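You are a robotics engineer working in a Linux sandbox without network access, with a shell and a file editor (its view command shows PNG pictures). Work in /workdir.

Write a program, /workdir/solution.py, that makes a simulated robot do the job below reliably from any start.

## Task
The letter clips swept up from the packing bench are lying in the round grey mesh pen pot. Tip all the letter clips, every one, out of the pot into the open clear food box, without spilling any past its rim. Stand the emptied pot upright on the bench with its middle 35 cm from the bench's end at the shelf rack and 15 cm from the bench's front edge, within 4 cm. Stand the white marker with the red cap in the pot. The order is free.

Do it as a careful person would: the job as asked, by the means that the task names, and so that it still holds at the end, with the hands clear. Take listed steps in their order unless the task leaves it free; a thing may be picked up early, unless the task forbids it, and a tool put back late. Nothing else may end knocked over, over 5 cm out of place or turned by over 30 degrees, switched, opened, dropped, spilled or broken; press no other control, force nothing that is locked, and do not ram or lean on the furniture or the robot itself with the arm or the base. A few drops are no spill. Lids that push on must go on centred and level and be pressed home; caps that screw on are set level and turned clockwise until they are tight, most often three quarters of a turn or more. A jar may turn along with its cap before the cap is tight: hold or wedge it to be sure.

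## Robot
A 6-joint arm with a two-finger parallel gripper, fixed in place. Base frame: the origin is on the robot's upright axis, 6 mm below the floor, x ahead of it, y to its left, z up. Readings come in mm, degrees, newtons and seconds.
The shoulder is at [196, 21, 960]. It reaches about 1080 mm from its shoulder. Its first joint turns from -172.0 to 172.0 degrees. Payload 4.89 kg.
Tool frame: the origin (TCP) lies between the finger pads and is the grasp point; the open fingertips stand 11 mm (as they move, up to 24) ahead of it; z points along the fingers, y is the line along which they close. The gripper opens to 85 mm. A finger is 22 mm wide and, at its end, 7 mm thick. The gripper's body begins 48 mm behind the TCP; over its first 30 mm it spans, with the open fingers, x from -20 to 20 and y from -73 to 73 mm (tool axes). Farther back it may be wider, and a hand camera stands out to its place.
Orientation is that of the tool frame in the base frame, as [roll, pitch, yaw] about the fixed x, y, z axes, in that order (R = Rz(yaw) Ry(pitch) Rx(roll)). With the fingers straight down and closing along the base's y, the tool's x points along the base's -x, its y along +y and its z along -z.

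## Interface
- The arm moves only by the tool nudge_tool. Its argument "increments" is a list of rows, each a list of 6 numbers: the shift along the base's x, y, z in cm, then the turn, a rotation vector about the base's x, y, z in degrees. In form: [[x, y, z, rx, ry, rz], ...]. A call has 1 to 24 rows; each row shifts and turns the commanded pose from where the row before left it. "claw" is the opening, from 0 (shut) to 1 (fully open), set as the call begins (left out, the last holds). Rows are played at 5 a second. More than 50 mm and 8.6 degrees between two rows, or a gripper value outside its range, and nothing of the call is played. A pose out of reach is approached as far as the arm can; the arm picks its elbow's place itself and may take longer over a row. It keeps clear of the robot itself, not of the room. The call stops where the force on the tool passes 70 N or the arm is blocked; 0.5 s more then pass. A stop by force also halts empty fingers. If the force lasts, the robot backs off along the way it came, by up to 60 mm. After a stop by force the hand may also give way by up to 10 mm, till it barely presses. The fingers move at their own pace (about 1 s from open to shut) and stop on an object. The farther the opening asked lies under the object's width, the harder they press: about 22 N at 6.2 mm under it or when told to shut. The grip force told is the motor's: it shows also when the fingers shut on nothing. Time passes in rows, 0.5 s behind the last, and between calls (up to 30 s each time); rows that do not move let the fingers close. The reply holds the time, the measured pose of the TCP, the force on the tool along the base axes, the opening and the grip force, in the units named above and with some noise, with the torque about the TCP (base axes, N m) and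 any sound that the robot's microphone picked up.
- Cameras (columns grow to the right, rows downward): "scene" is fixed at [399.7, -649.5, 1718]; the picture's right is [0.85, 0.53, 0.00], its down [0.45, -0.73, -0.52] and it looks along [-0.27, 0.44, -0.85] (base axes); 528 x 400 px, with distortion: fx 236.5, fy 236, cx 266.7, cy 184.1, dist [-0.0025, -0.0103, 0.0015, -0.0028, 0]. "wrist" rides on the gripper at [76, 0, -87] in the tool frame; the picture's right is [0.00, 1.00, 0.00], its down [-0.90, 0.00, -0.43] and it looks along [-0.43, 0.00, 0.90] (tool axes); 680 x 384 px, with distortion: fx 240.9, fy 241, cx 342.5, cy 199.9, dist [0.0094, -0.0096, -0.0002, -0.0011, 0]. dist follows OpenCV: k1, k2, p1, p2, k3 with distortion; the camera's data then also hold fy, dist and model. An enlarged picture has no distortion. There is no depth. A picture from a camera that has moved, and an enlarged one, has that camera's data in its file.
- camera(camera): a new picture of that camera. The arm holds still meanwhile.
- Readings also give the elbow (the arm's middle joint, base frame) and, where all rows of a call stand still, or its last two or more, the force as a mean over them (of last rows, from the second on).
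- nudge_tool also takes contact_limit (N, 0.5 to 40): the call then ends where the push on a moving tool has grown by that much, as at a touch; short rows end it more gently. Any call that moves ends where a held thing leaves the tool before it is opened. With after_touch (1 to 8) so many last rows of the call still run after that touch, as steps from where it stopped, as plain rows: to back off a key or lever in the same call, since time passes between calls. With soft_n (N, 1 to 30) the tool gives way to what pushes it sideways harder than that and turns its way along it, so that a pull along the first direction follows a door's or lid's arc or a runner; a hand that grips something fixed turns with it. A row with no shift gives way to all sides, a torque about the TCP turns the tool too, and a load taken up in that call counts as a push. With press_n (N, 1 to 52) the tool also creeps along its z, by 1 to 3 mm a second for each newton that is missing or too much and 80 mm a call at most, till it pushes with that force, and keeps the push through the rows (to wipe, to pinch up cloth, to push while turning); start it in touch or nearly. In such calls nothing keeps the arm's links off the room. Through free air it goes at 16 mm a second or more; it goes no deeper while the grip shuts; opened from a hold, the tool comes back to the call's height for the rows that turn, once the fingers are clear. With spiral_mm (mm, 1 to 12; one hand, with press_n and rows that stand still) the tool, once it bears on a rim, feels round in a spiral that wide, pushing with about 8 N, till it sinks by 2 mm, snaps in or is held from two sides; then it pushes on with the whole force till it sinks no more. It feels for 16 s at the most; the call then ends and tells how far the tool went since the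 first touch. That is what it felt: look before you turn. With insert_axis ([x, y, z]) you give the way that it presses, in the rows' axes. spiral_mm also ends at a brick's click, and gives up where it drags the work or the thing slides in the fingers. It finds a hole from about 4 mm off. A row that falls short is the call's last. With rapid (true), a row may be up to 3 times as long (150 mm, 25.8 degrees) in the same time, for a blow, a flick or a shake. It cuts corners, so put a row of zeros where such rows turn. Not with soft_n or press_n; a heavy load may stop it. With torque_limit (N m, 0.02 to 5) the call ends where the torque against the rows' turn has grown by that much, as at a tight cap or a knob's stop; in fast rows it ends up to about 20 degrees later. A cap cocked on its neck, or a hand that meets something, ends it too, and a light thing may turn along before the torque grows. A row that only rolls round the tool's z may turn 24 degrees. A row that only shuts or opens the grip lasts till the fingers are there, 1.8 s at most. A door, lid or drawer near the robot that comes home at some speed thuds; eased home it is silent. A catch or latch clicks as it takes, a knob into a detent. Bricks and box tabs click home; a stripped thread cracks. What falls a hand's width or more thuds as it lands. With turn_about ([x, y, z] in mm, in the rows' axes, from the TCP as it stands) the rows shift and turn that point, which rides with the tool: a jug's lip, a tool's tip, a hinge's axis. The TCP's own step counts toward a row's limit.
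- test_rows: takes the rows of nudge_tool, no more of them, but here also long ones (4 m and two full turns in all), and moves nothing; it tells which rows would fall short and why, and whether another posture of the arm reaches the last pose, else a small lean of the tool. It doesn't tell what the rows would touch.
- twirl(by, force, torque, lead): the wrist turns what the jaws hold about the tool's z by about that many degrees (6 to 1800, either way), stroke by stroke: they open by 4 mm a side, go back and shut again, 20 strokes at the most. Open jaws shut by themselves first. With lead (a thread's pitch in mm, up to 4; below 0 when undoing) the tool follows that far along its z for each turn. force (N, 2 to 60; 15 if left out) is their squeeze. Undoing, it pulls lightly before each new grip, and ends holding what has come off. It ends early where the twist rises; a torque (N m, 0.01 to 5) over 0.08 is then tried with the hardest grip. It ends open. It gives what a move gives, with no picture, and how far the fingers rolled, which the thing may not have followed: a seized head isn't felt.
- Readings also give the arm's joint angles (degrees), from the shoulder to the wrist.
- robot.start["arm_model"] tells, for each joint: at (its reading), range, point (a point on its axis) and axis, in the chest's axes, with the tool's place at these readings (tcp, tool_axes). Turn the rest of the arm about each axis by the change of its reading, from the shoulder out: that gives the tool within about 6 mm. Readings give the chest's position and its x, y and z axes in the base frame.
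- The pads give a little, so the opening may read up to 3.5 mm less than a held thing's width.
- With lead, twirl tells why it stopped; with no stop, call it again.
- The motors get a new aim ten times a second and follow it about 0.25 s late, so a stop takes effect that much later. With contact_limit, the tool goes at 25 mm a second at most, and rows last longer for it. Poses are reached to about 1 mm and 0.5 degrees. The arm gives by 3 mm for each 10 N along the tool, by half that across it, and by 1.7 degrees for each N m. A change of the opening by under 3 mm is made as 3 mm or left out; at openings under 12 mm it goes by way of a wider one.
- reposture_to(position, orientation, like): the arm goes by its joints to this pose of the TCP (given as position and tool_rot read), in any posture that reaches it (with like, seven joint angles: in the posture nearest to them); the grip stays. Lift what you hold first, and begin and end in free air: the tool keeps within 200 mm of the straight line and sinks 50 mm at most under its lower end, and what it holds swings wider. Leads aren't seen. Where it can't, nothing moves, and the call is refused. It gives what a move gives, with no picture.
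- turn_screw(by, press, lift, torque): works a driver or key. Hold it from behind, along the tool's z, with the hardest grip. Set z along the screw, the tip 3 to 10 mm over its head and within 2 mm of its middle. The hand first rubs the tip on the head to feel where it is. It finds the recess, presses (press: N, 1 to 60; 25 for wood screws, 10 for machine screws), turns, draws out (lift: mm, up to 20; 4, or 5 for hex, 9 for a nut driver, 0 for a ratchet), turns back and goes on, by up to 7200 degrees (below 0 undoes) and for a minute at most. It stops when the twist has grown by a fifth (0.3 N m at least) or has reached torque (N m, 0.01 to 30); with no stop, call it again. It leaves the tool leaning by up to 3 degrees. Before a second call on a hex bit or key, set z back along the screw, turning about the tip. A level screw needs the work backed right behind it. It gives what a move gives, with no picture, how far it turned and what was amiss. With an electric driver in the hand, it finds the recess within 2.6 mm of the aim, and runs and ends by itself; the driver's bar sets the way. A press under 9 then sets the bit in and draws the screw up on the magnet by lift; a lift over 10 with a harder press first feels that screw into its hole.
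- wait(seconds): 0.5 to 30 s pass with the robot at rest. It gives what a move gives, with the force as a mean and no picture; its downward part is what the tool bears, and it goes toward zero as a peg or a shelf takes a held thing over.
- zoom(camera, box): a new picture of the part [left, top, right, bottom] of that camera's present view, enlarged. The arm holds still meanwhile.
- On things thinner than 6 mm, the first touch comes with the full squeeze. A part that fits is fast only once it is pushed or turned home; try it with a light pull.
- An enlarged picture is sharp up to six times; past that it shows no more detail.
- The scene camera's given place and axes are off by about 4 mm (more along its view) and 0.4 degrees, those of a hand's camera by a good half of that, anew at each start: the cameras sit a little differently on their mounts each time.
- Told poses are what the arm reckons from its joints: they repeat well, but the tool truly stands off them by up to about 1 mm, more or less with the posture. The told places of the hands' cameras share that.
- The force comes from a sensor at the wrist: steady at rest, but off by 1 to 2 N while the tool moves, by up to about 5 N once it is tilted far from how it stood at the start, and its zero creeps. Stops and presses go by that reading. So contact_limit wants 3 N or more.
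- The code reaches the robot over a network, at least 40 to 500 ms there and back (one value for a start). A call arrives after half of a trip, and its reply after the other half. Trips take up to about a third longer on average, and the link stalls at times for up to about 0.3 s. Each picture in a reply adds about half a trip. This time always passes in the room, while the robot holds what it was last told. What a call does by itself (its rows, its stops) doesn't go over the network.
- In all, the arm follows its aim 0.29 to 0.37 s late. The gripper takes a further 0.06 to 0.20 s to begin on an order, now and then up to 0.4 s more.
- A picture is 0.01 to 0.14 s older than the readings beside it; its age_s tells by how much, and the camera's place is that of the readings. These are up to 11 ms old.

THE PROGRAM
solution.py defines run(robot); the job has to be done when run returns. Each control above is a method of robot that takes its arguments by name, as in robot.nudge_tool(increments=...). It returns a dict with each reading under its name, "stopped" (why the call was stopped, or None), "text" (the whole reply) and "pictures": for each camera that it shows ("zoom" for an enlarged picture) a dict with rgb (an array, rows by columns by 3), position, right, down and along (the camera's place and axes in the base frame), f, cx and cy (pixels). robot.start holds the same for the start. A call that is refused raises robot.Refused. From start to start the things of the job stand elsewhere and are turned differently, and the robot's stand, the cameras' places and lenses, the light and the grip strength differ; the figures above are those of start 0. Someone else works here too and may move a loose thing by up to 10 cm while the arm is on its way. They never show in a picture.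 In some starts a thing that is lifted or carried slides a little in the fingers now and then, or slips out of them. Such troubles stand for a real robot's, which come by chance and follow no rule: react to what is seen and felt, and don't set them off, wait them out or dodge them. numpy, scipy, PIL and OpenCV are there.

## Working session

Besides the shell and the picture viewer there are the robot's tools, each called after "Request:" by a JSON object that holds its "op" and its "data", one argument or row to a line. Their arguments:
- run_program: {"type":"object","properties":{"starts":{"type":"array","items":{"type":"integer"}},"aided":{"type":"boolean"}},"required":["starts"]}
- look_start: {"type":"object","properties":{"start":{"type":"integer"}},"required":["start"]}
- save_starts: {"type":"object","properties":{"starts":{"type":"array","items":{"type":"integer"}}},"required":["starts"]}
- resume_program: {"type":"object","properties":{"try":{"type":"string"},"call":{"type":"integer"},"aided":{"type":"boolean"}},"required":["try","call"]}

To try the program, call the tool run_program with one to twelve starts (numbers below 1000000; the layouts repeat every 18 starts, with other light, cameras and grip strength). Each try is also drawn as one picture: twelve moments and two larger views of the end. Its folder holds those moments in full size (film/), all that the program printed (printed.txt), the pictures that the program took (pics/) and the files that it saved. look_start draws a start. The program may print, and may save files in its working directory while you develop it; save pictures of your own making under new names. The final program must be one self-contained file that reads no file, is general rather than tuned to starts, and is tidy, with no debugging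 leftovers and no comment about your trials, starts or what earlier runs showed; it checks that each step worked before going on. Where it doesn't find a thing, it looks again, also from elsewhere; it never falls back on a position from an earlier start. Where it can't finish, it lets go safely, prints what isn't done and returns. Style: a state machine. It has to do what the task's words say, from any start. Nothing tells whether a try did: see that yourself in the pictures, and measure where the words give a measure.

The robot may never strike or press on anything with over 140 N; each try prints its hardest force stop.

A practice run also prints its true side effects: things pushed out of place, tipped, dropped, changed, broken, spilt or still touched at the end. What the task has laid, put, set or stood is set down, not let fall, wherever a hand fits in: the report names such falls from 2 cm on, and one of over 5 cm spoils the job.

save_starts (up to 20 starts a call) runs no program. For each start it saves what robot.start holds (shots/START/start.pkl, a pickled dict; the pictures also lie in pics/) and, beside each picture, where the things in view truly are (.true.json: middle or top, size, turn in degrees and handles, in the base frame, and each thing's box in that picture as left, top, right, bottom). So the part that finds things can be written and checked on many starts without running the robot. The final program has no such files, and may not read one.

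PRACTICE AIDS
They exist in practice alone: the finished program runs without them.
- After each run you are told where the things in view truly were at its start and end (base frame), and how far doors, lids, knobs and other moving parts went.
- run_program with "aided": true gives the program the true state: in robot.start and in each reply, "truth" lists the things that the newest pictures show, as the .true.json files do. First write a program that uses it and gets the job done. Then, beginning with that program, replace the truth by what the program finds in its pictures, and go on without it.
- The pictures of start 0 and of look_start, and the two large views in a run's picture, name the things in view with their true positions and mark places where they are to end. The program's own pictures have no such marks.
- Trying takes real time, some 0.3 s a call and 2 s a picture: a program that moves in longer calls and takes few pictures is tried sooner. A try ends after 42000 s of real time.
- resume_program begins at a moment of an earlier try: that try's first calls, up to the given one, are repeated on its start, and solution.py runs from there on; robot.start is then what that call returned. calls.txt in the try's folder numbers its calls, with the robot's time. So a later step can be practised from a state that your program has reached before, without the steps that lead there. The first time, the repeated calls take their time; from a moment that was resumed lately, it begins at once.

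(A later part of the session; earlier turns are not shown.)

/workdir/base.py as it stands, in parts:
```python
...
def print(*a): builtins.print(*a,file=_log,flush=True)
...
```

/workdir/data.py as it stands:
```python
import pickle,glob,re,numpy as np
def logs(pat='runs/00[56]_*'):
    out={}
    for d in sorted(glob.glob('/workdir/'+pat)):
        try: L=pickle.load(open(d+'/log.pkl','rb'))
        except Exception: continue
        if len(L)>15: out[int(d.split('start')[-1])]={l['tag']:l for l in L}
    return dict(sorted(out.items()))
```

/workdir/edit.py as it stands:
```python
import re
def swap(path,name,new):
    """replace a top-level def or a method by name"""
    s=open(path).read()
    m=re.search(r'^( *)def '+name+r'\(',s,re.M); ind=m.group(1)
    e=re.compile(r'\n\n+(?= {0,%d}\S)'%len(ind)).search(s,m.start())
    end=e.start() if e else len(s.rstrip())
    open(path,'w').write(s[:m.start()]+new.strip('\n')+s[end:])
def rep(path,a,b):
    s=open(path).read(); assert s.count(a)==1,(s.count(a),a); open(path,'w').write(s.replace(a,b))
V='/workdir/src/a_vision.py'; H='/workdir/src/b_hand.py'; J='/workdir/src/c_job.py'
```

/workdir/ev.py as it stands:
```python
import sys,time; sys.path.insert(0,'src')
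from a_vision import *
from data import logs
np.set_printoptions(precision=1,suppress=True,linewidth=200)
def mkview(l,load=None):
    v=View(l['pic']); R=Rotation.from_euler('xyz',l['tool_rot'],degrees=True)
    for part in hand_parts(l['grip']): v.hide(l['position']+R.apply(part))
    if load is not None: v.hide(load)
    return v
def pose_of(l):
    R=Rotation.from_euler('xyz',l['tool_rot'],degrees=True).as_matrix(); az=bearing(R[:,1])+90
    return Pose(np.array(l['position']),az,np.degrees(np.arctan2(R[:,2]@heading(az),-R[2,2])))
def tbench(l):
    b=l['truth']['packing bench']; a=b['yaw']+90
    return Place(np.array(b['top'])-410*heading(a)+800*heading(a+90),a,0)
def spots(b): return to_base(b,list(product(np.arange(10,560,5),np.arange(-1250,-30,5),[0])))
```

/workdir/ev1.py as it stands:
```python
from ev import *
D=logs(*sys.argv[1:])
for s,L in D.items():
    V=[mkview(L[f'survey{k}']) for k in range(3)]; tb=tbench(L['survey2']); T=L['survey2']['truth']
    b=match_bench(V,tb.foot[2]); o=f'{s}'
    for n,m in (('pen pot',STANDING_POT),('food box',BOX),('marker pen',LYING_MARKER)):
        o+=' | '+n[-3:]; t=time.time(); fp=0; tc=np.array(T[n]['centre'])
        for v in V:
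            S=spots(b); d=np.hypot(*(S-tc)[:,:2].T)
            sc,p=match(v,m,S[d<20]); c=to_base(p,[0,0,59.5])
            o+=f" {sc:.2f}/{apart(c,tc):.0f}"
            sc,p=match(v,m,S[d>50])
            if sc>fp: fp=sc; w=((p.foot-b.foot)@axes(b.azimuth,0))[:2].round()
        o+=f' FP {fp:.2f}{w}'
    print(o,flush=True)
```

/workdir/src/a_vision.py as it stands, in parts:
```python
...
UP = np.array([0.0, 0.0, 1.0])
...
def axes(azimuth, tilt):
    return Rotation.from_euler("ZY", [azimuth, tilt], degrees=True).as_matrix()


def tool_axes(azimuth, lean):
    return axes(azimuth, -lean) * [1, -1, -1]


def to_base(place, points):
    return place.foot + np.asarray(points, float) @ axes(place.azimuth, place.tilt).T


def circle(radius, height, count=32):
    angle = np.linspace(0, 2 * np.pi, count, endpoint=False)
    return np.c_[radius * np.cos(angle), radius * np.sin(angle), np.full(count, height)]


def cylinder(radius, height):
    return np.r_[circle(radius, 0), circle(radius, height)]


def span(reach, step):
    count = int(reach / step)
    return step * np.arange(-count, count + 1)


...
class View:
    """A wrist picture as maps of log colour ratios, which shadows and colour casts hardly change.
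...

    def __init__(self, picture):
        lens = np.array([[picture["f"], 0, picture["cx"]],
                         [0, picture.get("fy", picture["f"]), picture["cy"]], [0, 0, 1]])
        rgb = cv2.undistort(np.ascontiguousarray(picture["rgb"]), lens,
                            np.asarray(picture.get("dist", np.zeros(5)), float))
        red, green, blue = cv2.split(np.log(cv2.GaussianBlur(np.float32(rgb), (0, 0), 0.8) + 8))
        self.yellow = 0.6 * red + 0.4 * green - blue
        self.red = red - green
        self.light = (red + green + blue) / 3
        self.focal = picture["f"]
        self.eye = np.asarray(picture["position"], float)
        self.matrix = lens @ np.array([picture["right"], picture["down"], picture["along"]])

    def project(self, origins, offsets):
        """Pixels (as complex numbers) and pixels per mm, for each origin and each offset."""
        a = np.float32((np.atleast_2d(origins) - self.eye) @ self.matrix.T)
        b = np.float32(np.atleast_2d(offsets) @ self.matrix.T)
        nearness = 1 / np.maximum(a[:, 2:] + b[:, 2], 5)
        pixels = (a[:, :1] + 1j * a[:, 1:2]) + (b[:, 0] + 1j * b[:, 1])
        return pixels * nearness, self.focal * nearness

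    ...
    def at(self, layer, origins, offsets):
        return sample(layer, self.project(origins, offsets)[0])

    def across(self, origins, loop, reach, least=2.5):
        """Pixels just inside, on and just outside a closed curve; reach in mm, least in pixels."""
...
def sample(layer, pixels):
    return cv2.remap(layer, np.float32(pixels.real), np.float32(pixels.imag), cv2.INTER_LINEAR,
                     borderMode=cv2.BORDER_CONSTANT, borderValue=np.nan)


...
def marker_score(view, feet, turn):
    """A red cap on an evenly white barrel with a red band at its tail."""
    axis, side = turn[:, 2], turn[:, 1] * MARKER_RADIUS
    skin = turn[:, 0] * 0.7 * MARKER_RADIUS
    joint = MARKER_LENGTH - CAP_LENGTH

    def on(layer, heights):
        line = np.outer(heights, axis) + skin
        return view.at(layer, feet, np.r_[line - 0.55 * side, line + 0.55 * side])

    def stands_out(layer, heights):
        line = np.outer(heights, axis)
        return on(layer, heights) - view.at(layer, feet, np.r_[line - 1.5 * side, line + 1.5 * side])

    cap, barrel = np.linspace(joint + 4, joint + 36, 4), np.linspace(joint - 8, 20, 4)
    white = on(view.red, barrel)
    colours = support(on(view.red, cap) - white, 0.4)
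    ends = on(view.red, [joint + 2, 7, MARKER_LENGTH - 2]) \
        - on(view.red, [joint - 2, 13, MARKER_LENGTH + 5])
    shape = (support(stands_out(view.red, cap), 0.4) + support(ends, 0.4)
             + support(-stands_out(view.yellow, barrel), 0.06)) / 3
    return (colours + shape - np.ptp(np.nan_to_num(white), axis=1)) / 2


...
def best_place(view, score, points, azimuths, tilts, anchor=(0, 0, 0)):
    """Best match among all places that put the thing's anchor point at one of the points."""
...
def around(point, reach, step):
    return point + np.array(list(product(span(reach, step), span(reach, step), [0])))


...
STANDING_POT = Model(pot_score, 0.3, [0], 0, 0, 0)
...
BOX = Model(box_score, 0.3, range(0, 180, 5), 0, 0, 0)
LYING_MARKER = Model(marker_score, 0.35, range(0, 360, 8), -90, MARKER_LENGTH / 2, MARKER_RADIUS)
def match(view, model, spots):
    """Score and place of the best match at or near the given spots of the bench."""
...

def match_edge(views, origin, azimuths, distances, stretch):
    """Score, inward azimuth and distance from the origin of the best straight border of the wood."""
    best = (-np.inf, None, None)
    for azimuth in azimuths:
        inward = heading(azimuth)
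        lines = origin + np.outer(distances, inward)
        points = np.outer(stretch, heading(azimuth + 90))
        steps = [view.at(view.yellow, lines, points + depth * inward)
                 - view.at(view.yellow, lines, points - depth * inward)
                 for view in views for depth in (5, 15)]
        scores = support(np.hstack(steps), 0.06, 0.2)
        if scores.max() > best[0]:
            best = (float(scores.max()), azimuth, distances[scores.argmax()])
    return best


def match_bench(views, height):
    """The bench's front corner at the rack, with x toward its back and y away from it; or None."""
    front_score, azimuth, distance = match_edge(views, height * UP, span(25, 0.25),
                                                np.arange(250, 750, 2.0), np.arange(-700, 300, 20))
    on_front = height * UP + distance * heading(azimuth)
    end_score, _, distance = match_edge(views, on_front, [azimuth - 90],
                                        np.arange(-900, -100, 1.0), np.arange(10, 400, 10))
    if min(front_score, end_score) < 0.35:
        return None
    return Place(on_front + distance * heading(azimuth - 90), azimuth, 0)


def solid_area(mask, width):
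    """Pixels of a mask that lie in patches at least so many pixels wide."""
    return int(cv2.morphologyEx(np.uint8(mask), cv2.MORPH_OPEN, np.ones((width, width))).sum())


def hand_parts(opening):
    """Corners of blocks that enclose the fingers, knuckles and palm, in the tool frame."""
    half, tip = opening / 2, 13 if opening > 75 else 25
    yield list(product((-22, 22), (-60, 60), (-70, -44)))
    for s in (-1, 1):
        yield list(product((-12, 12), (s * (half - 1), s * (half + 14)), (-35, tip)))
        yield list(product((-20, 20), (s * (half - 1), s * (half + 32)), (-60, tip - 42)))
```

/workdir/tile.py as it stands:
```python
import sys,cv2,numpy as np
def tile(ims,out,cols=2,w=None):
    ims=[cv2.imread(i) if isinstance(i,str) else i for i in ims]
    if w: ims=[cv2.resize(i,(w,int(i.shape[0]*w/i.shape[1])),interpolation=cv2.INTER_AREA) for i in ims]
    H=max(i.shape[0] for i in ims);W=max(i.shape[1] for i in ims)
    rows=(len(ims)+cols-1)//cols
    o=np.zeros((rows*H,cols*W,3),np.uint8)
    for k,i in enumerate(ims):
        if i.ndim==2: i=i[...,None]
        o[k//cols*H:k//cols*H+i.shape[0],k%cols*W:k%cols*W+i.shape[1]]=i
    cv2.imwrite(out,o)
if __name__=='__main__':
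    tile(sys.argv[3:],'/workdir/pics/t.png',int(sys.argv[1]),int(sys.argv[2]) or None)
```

View /workdir/pics/t.png

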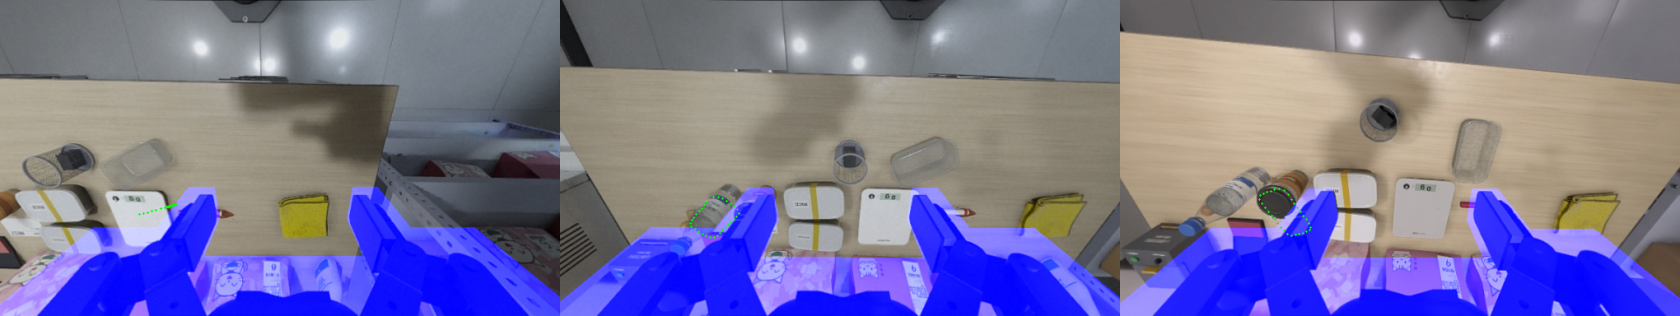

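```bash
cd /workdir; python3 - <<'E'
from edit import *
swap(V,'support','''
def support(contrast, unit):
    """Mean evidence (-1 to 1) of each row, counting less where part of it is out of view."""
    seen = np.isfinite(contrast)
    evidence = np.where(seen, contrast / (np.abs(contrast) + unit), 0)
    return evidence.sum(axis=1) / np.sqrt(np.maximum(seen.sum(axis=1), 1) * contrast.shape[1])
''')
s=open(V).read().replace(", 0.45)",")").replace("0.06, 0.2)","0.06)"); open(V,'w').write(s)
rep(V,"    colours = support(on(view.red, cap) - white, 0.4)\n","""    band = support(on(view.red, [6]) - on(view.red, [20]), 0.15)
    colours = np.minimum(support(on(view.red, cap) - white, 0.4), band)
""")
rep(V,"(-60, tip - 42)","(-60, tip - 46)")
rep(V,"end_score) < 0.35","end_score) < 0.25")
rep(V,"def match_edge(",'''def match_held(view, score, place, pinch):
    """Score and place of a held thing that may have slid and swung about its pinch point."""
    plane = axes(place.azimuth, 0)
    for step, turn in ((1.5, 2.0), (0.5, 0.5)):
        shifts = list(product(span(8 * step, step), span(2 * step, step), span(8 * step, step)))
        value, place = best_place(view, score, to_base(place, pinch) + shifts @ plane.T,
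                                  [place.azimuth], place.tilt + span(8 * turn, turn), pinch)
    return value, place


def match_edge(''')
E
python3 ev1.py | sed 's/\[[^]]*\]//g' & cat > ev2.py <<'E'
from ev import *
D=logs(*sys.argv[1:])
for s,L in D.items():
    z=tbench(L['survey2']).foot[2]; o=f'{s}'
    for t,n,m in (('pottop','pen pot',STANDING_POT),('pregrasp','pen pot',STANDING_POT),('released','pen pot',STANDING_POT),('overpot','pen pot',STANDING_POT),('boxfar','food box',BOX),('boxnear','food box',BOX),('markertop','marker pen',LYING_MARKER),('markernear','marker pen',LYING_MARKER)):
        l=L[t]; P=pose_of(l); load=None
        if 'box' in t: load=P.tcp+(cylinder(44,101)-79*UP)@axes(P.azimuth,60-P.lean).T
        v=mkview(l,load); tc=np.array(l['truth'][n]['centre'])
        sc,p=match(v,m,around(np.r_[tc[:2]+2,z],130,4)); e=(to_base(p,[0,0,59.5])-tc)@axes(P.azimuth,0)
        o+=f' |{t[-4:]} {sc:.2f} {e[0]:4.1f} {e[1]:4.1f}'
    print(o,flush=True)
E
python3 ev2.py > ev2.txt; wait; cat ev2.txt
```

```text
0 | pot 0.15/8 0.45/4 0.47/4 FP 0.25 | box 0.53/1 0.62/2 0.53/3 FP 0.21 | pen 0.10/4 0.59/3 0.28/2 FP 0.26
1 | pot 0.60/5 0.58/3 0.55/2 FP 0.23 | box 0.45/4 0.45/2 0.44/3 FP 0.26 | pen 0.04/8 0.57/6 0.10/1 FP 0.31
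2 | pot 0.24/12 0.43/9 0.53/5 FP 0.23 | box 0.59/6 0.67/4 0.58/3 FP 0.23 | pen 0.12/17 0.58/4 0.10/7 FP 0.26
3 | pot 0.22/6 0.45/3 0.37/2 FP 0.21 | box 0.47/1 0.58/3 0.47/5 FP 0.27 | pen 0.19/2 0.59/4 0.11/6 FP 0.27
4 | pot 0.26/10 0.57/6 0.52/4 FP 0.30 | box 0.40/9 0.45/6 0.51/5 FP 0.21 | pen 0.18/13 0.57/10 0.12/1 FP 0.30
5 | pot 0.52/4 0.50/4 0.52/5 FP 0.23 | box 0.42/5 0.55/3 0.48/2 FP 0.25 | pen 0.07/3 0.58/2 0.09/1 FP 0.29
6 | pot 0.43/4 0.41/5 0.45/3 FP 0.22 | box 0.52/3 0.56/5 0.51/6 FP 0.21 | pen 0.09/15 0.57/7 0.05/16 FP 0.29
7 | pot 0.52/5 0.51/5 0.50/2 FP 0.24 | box 0.56/4 0.59/3 0.53/3 FP 0.20 | pen 0.13/16 0.62/6 0.51/4 FP 0.29
8 | pot 0.51/3 0.51/2 0.54/1 FP 0.24 | box 0.62/2 0.61/2 0.53/3 FP 0.22 | pen 0.14/5 0.63/3 0.63/2 FP 0.32
9 | pot 0.54/1 0.49/3 0.48/0 FP 0.22 | box 0.53/3 0.67/3 0.52/4 FP 0.18 | pen 0.54/5 0.56/5 0.58/5 FP 0.31
10 | pot 0.37/3 0.32/6 0.43/4 FP 0.22 | box 0.46/6 0.52/5 0.44/6 FP 0.28 | pen 0.06/19 0.56/7 0.08/23 FP 0.29
11 | pot 0.46/3 0.45/4 0.46/2 FP 0.20 | box 0.38/4 0.47/4 0.37/6 FP 0.21 | pen 0.14/12 0.59/6 0.41/6 FP 0.28
12 | pot 0.54/6 0.50/6 0.49/4 FP 0.22 | box 0.43/5 0.45/4 0.35/6 FP 0.24 | pen 0.07/24 0.56/6 0.11/5 FP 0.26
0 |ttop 0.54 -1.7  0.8 |rasp 0.61 -1.7  0.8 |ased 0.63 -1.2  0.2 |rpot 0.28 -4.4  1.0 |xfar 0.60 -1.5  0.8 |near 0.51 -2.2  0.7 |rtop 0.72 -2.0  1.2 |near 0.71 -2.9  0.5
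1 |ttop 0.74 -2.2 -1.3 |rasp 0.60 -0.8 -1.9 |ased 0.69  1.0 -1.3 |rpot 0.38 -4.2  1.6 |xfar 0.59 -0.6  1.0 |near 0.40 10.3  1.0 |rtop 0.71 -2.2  3.2 |near 0.68 -1.5  1.2
2 |ttop 0.24  3.4 -3.2 |rasp 0.25 -0.6  0.4 |ased 0.30  1.6 -5.5 |rpot 0.32  4.1  0.4 |xfar 0.61  0.9  0.6 |near 0.52 -4.4  0.3 |rtop 0.73 -0.9 -0.1 |near 0.72 -1.5 -0.1
3 |ttop 0.53 -2.5  1.9 |rasp 0.65 -1.7  1.5 |ased 0.67 -0.4  0.9 |rpot 0.36 -3.4  2.4 |xfar 0.61 -3.5  1.7 |near 0.53  0.2  0.4 |rtop 0.70 -1.5  2.6 |near 0.73 -1.5  2.4
4 |ttop 0.68  2.5 -2.5 |rasp 0.62  2.7 -2.9 |ased 0.64  2.0 -2.3 |rpot 0.37  3.5 -2.6 |xfar 0.60  4.7 -2.6 |near 0.47 -13.0 -3.2 |rtop 0.71  2.2 -1.0 |near 0.72  2.2 -1.8
5 |ttop 0.63 -2.8 -2.5 |rasp 0.65 -1.7 -2.5 |ased 0.68 -0.7 -2.5 |rpot 0.27 -5.7 -2.5 |xfar 0.61 -1.8 -3.3 |near 0.50  7.8 -4.0 |rtop 0.73 -2.9 -0.7 |near 0.72 -2.5 -1.6
6 |ttop 0.48  1.0  1.0 |rasp 0.55  0.4  1.0 |ased 0.61  0.7  0.8 |rpot 0.37  1.0  2.0 |xfar 0.60  4.3  1.3 |near 0.52 -15.1  0.4 |rtop 0.77 -0.0  2.6 |near 0.77 -0.0  2.1
7 |ttop 0.53 -0.9  1.7 |rasp 0.58 -0.9  1.1 |ased 0.57 -1.1  1.1 |rpot 0.33 -0.3  0.9 |xfar 0.60  1.3  0.6 |near 0.46 -21.7  1.3 |rtop 0.76 -1.0  3.2 |near 0.76 -1.1  2.2
8 |ttop 0.59 -0.6  1.3 |rasp 0.51  0.4  0.9 |ased 0.61 -0.1  0.4 |rpot 0.34 -1.7  0.5 |xfar 0.61  0.8  1.2 |near 0.53 -1.1  1.4 |rtop 0.76  0.1  2.0 |near 0.76 -0.1  0.9
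9 |ttop 0.52  2.0  1.6 |rasp 0.57  1.4  1.7 |ased 0.53  1.2  1.8 |rpot 0.37  2.7  1.4 |xfar 0.61  2.1  1.5 |near 0.51  3.3  1.4 |rtop 0.73  1.3  2.4 |near 0.73  0.7  2.3
10 |ttop 0.39  3.0  2.0 |rasp 0.33  3.3  3.5 |ased 0.09 76.7 126.3 |rpot 0.07 -126.1 25.1 |xfar 0.62  4.0  1.4 |near 0.51 -19.6  1.3 |rtop 0.72  2.8  2.3 |near 0.71  2.8  2.4
11 |ttop 0.56 -0.4  1.6 |rasp 0.58  0.0  1.6 |ased 0.61 -0.2  1.6 |rpot 0.36  0.2  1.8 |xfar 0.62  1.5  1.7 |near 0.53 -0.5  1.2 |rtop 0.73 -0.6  3.6 |near 0.74 -0.1  3.3
12 |ttop 0.46  0.8  2.3 |rasp 0.50 -0.2  2.0 |ased 0.49 -0.3  3.2 |rpot 0.34 -0.2  2.5 |xfar 0.61  1.6  3.5 |near 0.51 -20.5  3.5 |rtop 0.73 -0.1  3.7 |near 0.73 -0.3  3.2
```

```bash
cd /workdir; python3 - <<'E'
from ev import *
from tile import tile
D=logs(); ims=[]
for s,t in ((2,'pottop'),(2,'pregrasp'),(10,'pregrasp'),(12,'released')):
    l=D[s][t]; v=View(l['pic']); im=l['pic']['rgb'][...,::-1]; y=np.uint8(np.clip((v.yellow+0.1)*500,0,255))
    ims+=[cv2.resize(a[110:300,235:450],None,fx=1.8,fy=1.8,interpolation=cv2.INTER_CUBIC) for a in (im,y)]
tile(ims,'pics/t.png',4)
E
```

```text
(no output)
```

View /workdir/pics/t.png

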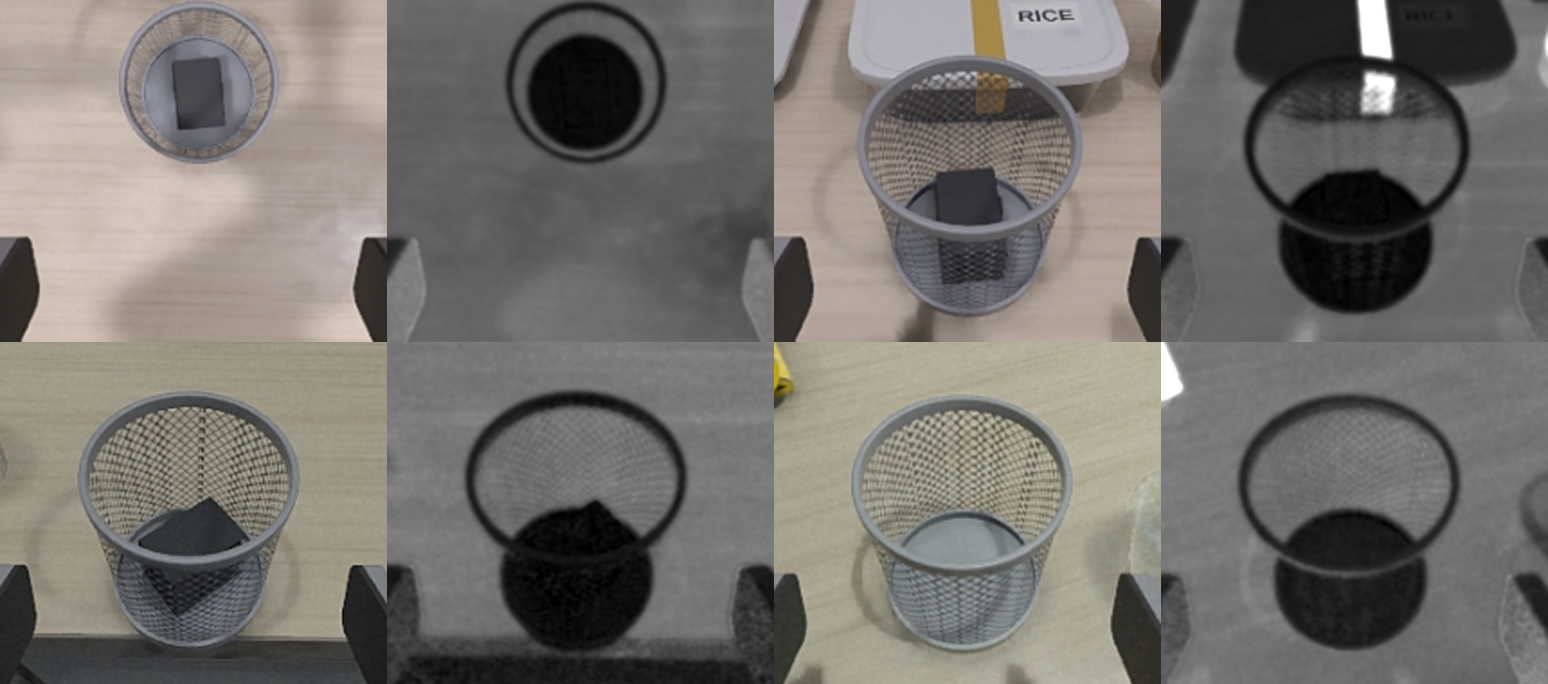

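```bash
cd /workdir; cat >> ev.py <<'E'
def cube(p,r,s): return p+np.array(list(product(span(r,s),repeat=3)))
def true_offset(l):
    v=mkview(l); P=pose_of(l); T=l['truth']['pen pot']; f=np.r_[T['centre'][:2],T['foot_top_z'][0]]
    sc,p=best_place(v,pot_score,cube(f,10,1),[0],[0]); sc,p=best_place(v,pot_score,cube(p.foot,1.5,.25),[0],[0])
    return sc,(f-p.foot)@tool_axes(P.azimuth,P.lean)
E
python3 - <<'E'
from ev import *
from tile import tile
D=logs(); A=[[],[]];B=[[],[]]
for s,L in D.items():
    r=[true_offset(L[t]) for t in ('pottop','pregrasp')]; print(s,*[f'{a:.2f} {b}' for a,b in r])
    off=r[1][1]; l=L['pottop']; v=View(l['pic']); P=pose_of(l); R=tool_axes(P.azimuth,P.lean); v.eye=v.eye+R@off
    if s in (1,2,7,8,12):
      for k,sg in enumerate((-1,1)):
        g=np.array([[x,sg*42.6,z] for z in np.arange(20,-30,-.125) for x in np.arange(-20,20,.125)])
        A[k].append(sample(v.light,v.project(P.tcp+g@R.T,[0,0,0])[0].reshape(400,320)))
        g=np.array([[11,sg*y,z] for z in np.arange(20,-30,-.125) for y in np.arange(30,70,.125)])
        B[k].append(sample(v.light,v.project(P.tcp+g@R.T,[0,0,0])[0].reshape(400,320)))
ims=[cv2.cvtColor(np.uint8(np.clip((np.mean(a,0)-2.8)*100,0,255)),cv2.COLOR_GRAY2BGR) for a in A+B]
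for m in ims: m[::40,::4]=(0,0,255); m[::4,::40]=(0,0,255)
tile(ims,'pics/t.png',4)
E
```

```text
0 0.72 [-1.   1.   9.7] 0.66 [-1.1  0.6  4.2]
1 0.76 [ 0.9 -1.5  4.6] 0.61 [ 1.2 -1.8 -1.3]
2 0.75 [-3.  -1.7 11.2] 0.59 [-3.2 -1.3  8.5]
3 0.65 [0.1 1.9 8. ] 0.66 [0.1 1.6 2.7]
4 0.75 [-4.3 -2.5  5.9] 0.66 [-3.4 -2.7  1. ]
5 0.72 [ 0.3 -2.6  7.8] 0.66 [ 0.6 -2.5  2.5]
6 0.63 [-3.2  1.   8.7] 0.64 [-2.6  0.9  4. ]
7 0.76 [-2.2  1.6 10.1] 0.67 [-1.9  1.2  5.1]
8 0.76 [-2.2  1.2  9.3] 0.64 [-2.6  0.8  3.9]
9 0.71 [-4.2  1.5  8.3] 0.68 [-3.5  1.5  3.4]
10 0.56 [-5.   2.   9.4] 0.59 [-4.4  2.   4. ]
11 0.73 [-2.6  1.5  8.9] 0.66 [-2.3  1.8  3.9]
12 0.72 [-3.6  2.  10.1] 0.60 [-2.4  1.8  4.4]
```

View /workdir/pics/t.png

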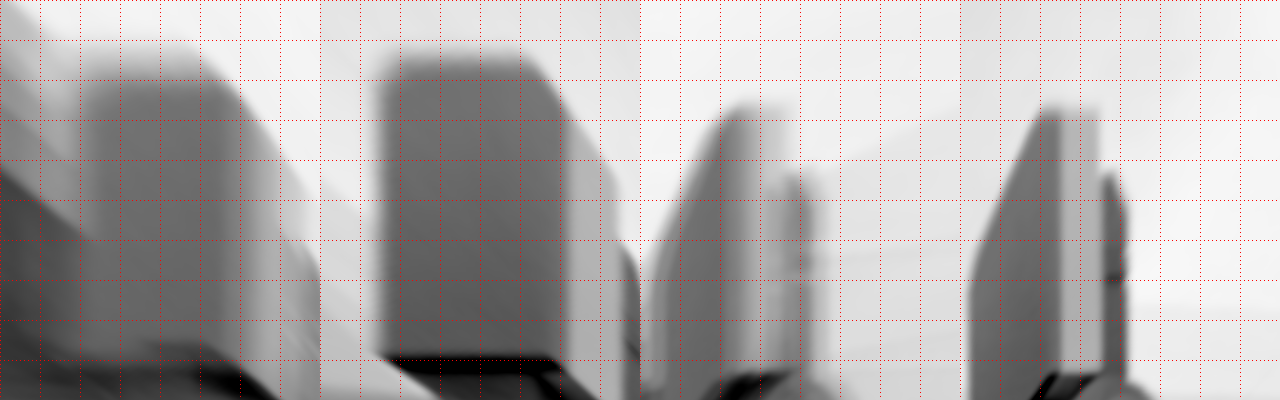

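```bash
cd /workdir; python3 - <<'E'
from edit import *
rep(V,"def solid_area(",'''def mount_error(views, opening):
    """Where the camera truly sits against its told place (tool axes), from the open finger pads."""
    outline = np.array([(-11, z) for z in range(-12, 9, 3)] + [(x, 11) for x in range(-8, 5, 2)]
                       + [(11, z) for z in range(3, -13, -3)])

    def score(shifts):
        total = 0
        for view, side in product(views, (-1, 1)):
            pad = np.insert(outline.astype(float), 1, side * opening / 2, axis=1) @ view.tool.T
            inner, _, outer = view.across(view.tcp - shifts @ view.tool.T, pad, 0, 1.2)
            step = sample(view.light, outer) - sample(view.light, inner)
            total = total + support(step[:, 1:-1], 0.5)
        return total

    shift = np.zeros(3)
    for reach, step in ((10, 0.8), (1, 0.2)):
        shifts = shift + np.array(list(product(span(reach, step), repeat=3)))
        shift = shifts[score(shifts).argmax()]
    return shift


def solid_area(''')
rep(V,"def __init__(self, picture):","def __init__(self, picture, tcp, tool, mount):")
rep(V,'''self.eye = np.asarray(picture["position"], float)''','''self.tcp, self.tool = tcp, tool
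        self.eye = picture["position"] + tool @ mount''')
s=open('ev.py').read()
s=s.replace('''def mkview(l,load=None):
    v=View(l['pic']); R=Rotation.from_euler('xyz',l['tool_rot'],degrees=True)
''','''def mkview(l,load=None,mount=np.zeros(3),raw=False):
    R=Rotation.from_euler('xyz',l['tool_rot'],degrees=True); v=View(l['pic'],np.array(l['position']),R.as_matrix(),mount)
    if raw: return v
''')
s+='''def mount_of(L,tags=('survey0','survey1','survey2')): return mount_error([mkview(L[t],raw=True) for t in tags],85.2)
'''
open('ev.py','w').write(s)
E
python3 - <<'E'
from ev import *
D=logs(); R=[]
for s,L in D.items():
    a,b,c,d=mount_of(L),mount_of(L,['pregrasp']),mount_of(L,['released']),true_offset(L['pregrasp'])[1]
    print(s,a,b,c,d,'diff',d-a); R.append([a,d-a])
print(np.mean(R,0),np.std(R,0))
# radial profiles
for t in ('pottop','pregrasp'):
  for h,lo,hi in ((96,32,44),(3,32,44)):
    pr=[]
    for s,L in D.items():
        l=L[t]; v=mkview(l,mount=mount_of(L)); T=l['truth']['pen pot']; f=np.r_[T['centre'][:2],T['foot_top_z'][0]]
        sc,p=match(v,STANDING_POT,around(f,6,1))
        pr.append([np.nanmedian(v.at(v.yellow,p.foot,circle(r,h))) for r in np.arange(lo,hi,.5)])
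    print(t,h,dict(zip(np.arange(lo,hi,.5).tolist(),(100*np.mean(pr,0)).round().astype(int).tolist())))
E
```

```text
0 [-1.  -0.2  2.6] [-0.8  0.   2.6] [-0.8  0.6  2.8] [-1.1  0.6  4.2] diff [-0.1  0.8  1.6]
1 [-0.4 -0.2 -1.8] [ 0.8 -0.6 -1.6] [-0.2 -0.8 -1.6] [ 1.2 -1.8 -1.3] diff [ 1.6 -1.6  0.5]
2 [-3.6 -0.4  7.2] [-2.6 -1.   7.4] [-3.  -1.   7.4] [-3.2 -1.3  8.5] diff [ 0.4 -0.9  1.3]
3 [-0.4  1.2  0.6] [0.2 1.4 0.8] [-0.6  1.6  0.6] [0.1 1.6 2.7] diff [0.5 0.4 2.1]
4 [-3.4 -2.  -1. ] [-3.  -2.6 -0.2] [-3.4 -2.4 -0.4] [-3.4 -2.7  1. ] diff [-0.  -0.7  2. ]
5 [ 0.4 -2.2  0.4] [ 1.2 -2.2  0.6] [ 0.4 -2.2  0.4] [ 0.6 -2.5  2.5] diff [ 0.2 -0.3  2.1]
6 [-2.8  1.2  2. ] [-2.6  1.2  2.4] [-2.6  1.   2.4] [-2.6  0.9  4. ] diff [ 0.2 -0.3  2. ]
7 [-1.8  1.   3.4] [-1.2  0.6  3.2] [-1.2  1.   3.2] [-1.9  1.2  5.1] diff [-0.1  0.2  1.7]
8 [-1.   0.   1.6] [-0.8  0.2  2. ] [-1.   0.4  2.2] [-2.6  0.8  3.9] diff [-1.6  0.8  2.3]
9 [-3.6  1.6  2.2] [-3.   1.8  2.8] [-3.2  2.   3. ] [-3.5  1.5  3.4] diff [ 0.1 -0.1  1.2]
10 [-4.8  1.4  2.8] [-4.6  1.4  3.2] [-4.6  1.4  3. ] [-4.4  2.   4. ] diff [0.4 0.6 1.2]
11 [-2.6  2.2  1.8] [-2.2  2.   2.2] [-1.8  1.8  2.4] [-2.3  1.8  3.9] diff [ 0.3 -0.4  2.1]
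12 [-2.8  2.8  3.2] [-1.8  2.   3.6] [-2.   2.6  3.8] [-2.4  1.8  4.4] diff [ 0.4 -1.   1.2]
[[-2.1  0.5  1.9]
 [ 0.2 -0.2  1.6]] [[1.5 1.4 2.1]
 [0.7 0.7 0.5]]
pottop 96 {32.0: 12, 32.5: 13, 33.0: 13, 33.5: 13, 34.0: 13, 34.5: 13, 35.0: 13, 35.5: 12, 36.0: 11, 36.5: 10, 37.0: 8, 37.5: 5, 38.0: 3, 38.5: 2, 39.0: 1, 39.5: 2, 40.0: 3, 40.5: 5, 41.0: 7, 41.5: 9, 42.0: 11, 42.5: 13, 43.0: 14, 43.5: 14}
pottop 3 {32.0: -3, 32.5: -3, 33.0: -3, 33.5: -3, 34.0: -3, 34.5: -3, 35.0: -3, 35.5: -3, 36.0: -3, 36.5: -3, 37.0: -3, 37.5: -3, 38.0: -3, 38.5: -2, 39.0: -2, 39.5: -1, 40.0: 0, 40.5: 1, 41.0: 3, 41.5: 4, 42.0: 6, 42.5: 7, 43.0: 8, 43.5: 10}
pregrasp 96 {32.0: 13, 32.5: 12, 33.0: 11, 33.5: 10, 34.0: 8, 34.5: 7, 35.0: 5, 35.5: 4, 36.0: 3, 36.5: 2, 37.0: 1, 37.5: 0, 38.0: 0, 38.5: -1, 39.0: -1, 39.5: 0, 40.0: 2, 40.5: 4, 41.0: 7, 41.5: 10, 42.0: 12, 42.5: 14, 43.0: 15, 43.5: 16}
pregrasp 3 {32.0: -3, 32.5: -3, 33.0: -3, 33.5: -3, 34.0: -3, 34.5: -3, 35.0: -3, 35.5: -3, 36.0: -3, 36.5: -3, 37.0: -3, 37.5: -3, 38.0: -2, 38.5: -2, 39.0: -1, 39.5: 0, 40.0: 1, 40.5: 2, 41.0: 4, 41.5: 6, 42.0: 8, 42.5: 10, 43.0: 12, 43.5: 12}
```

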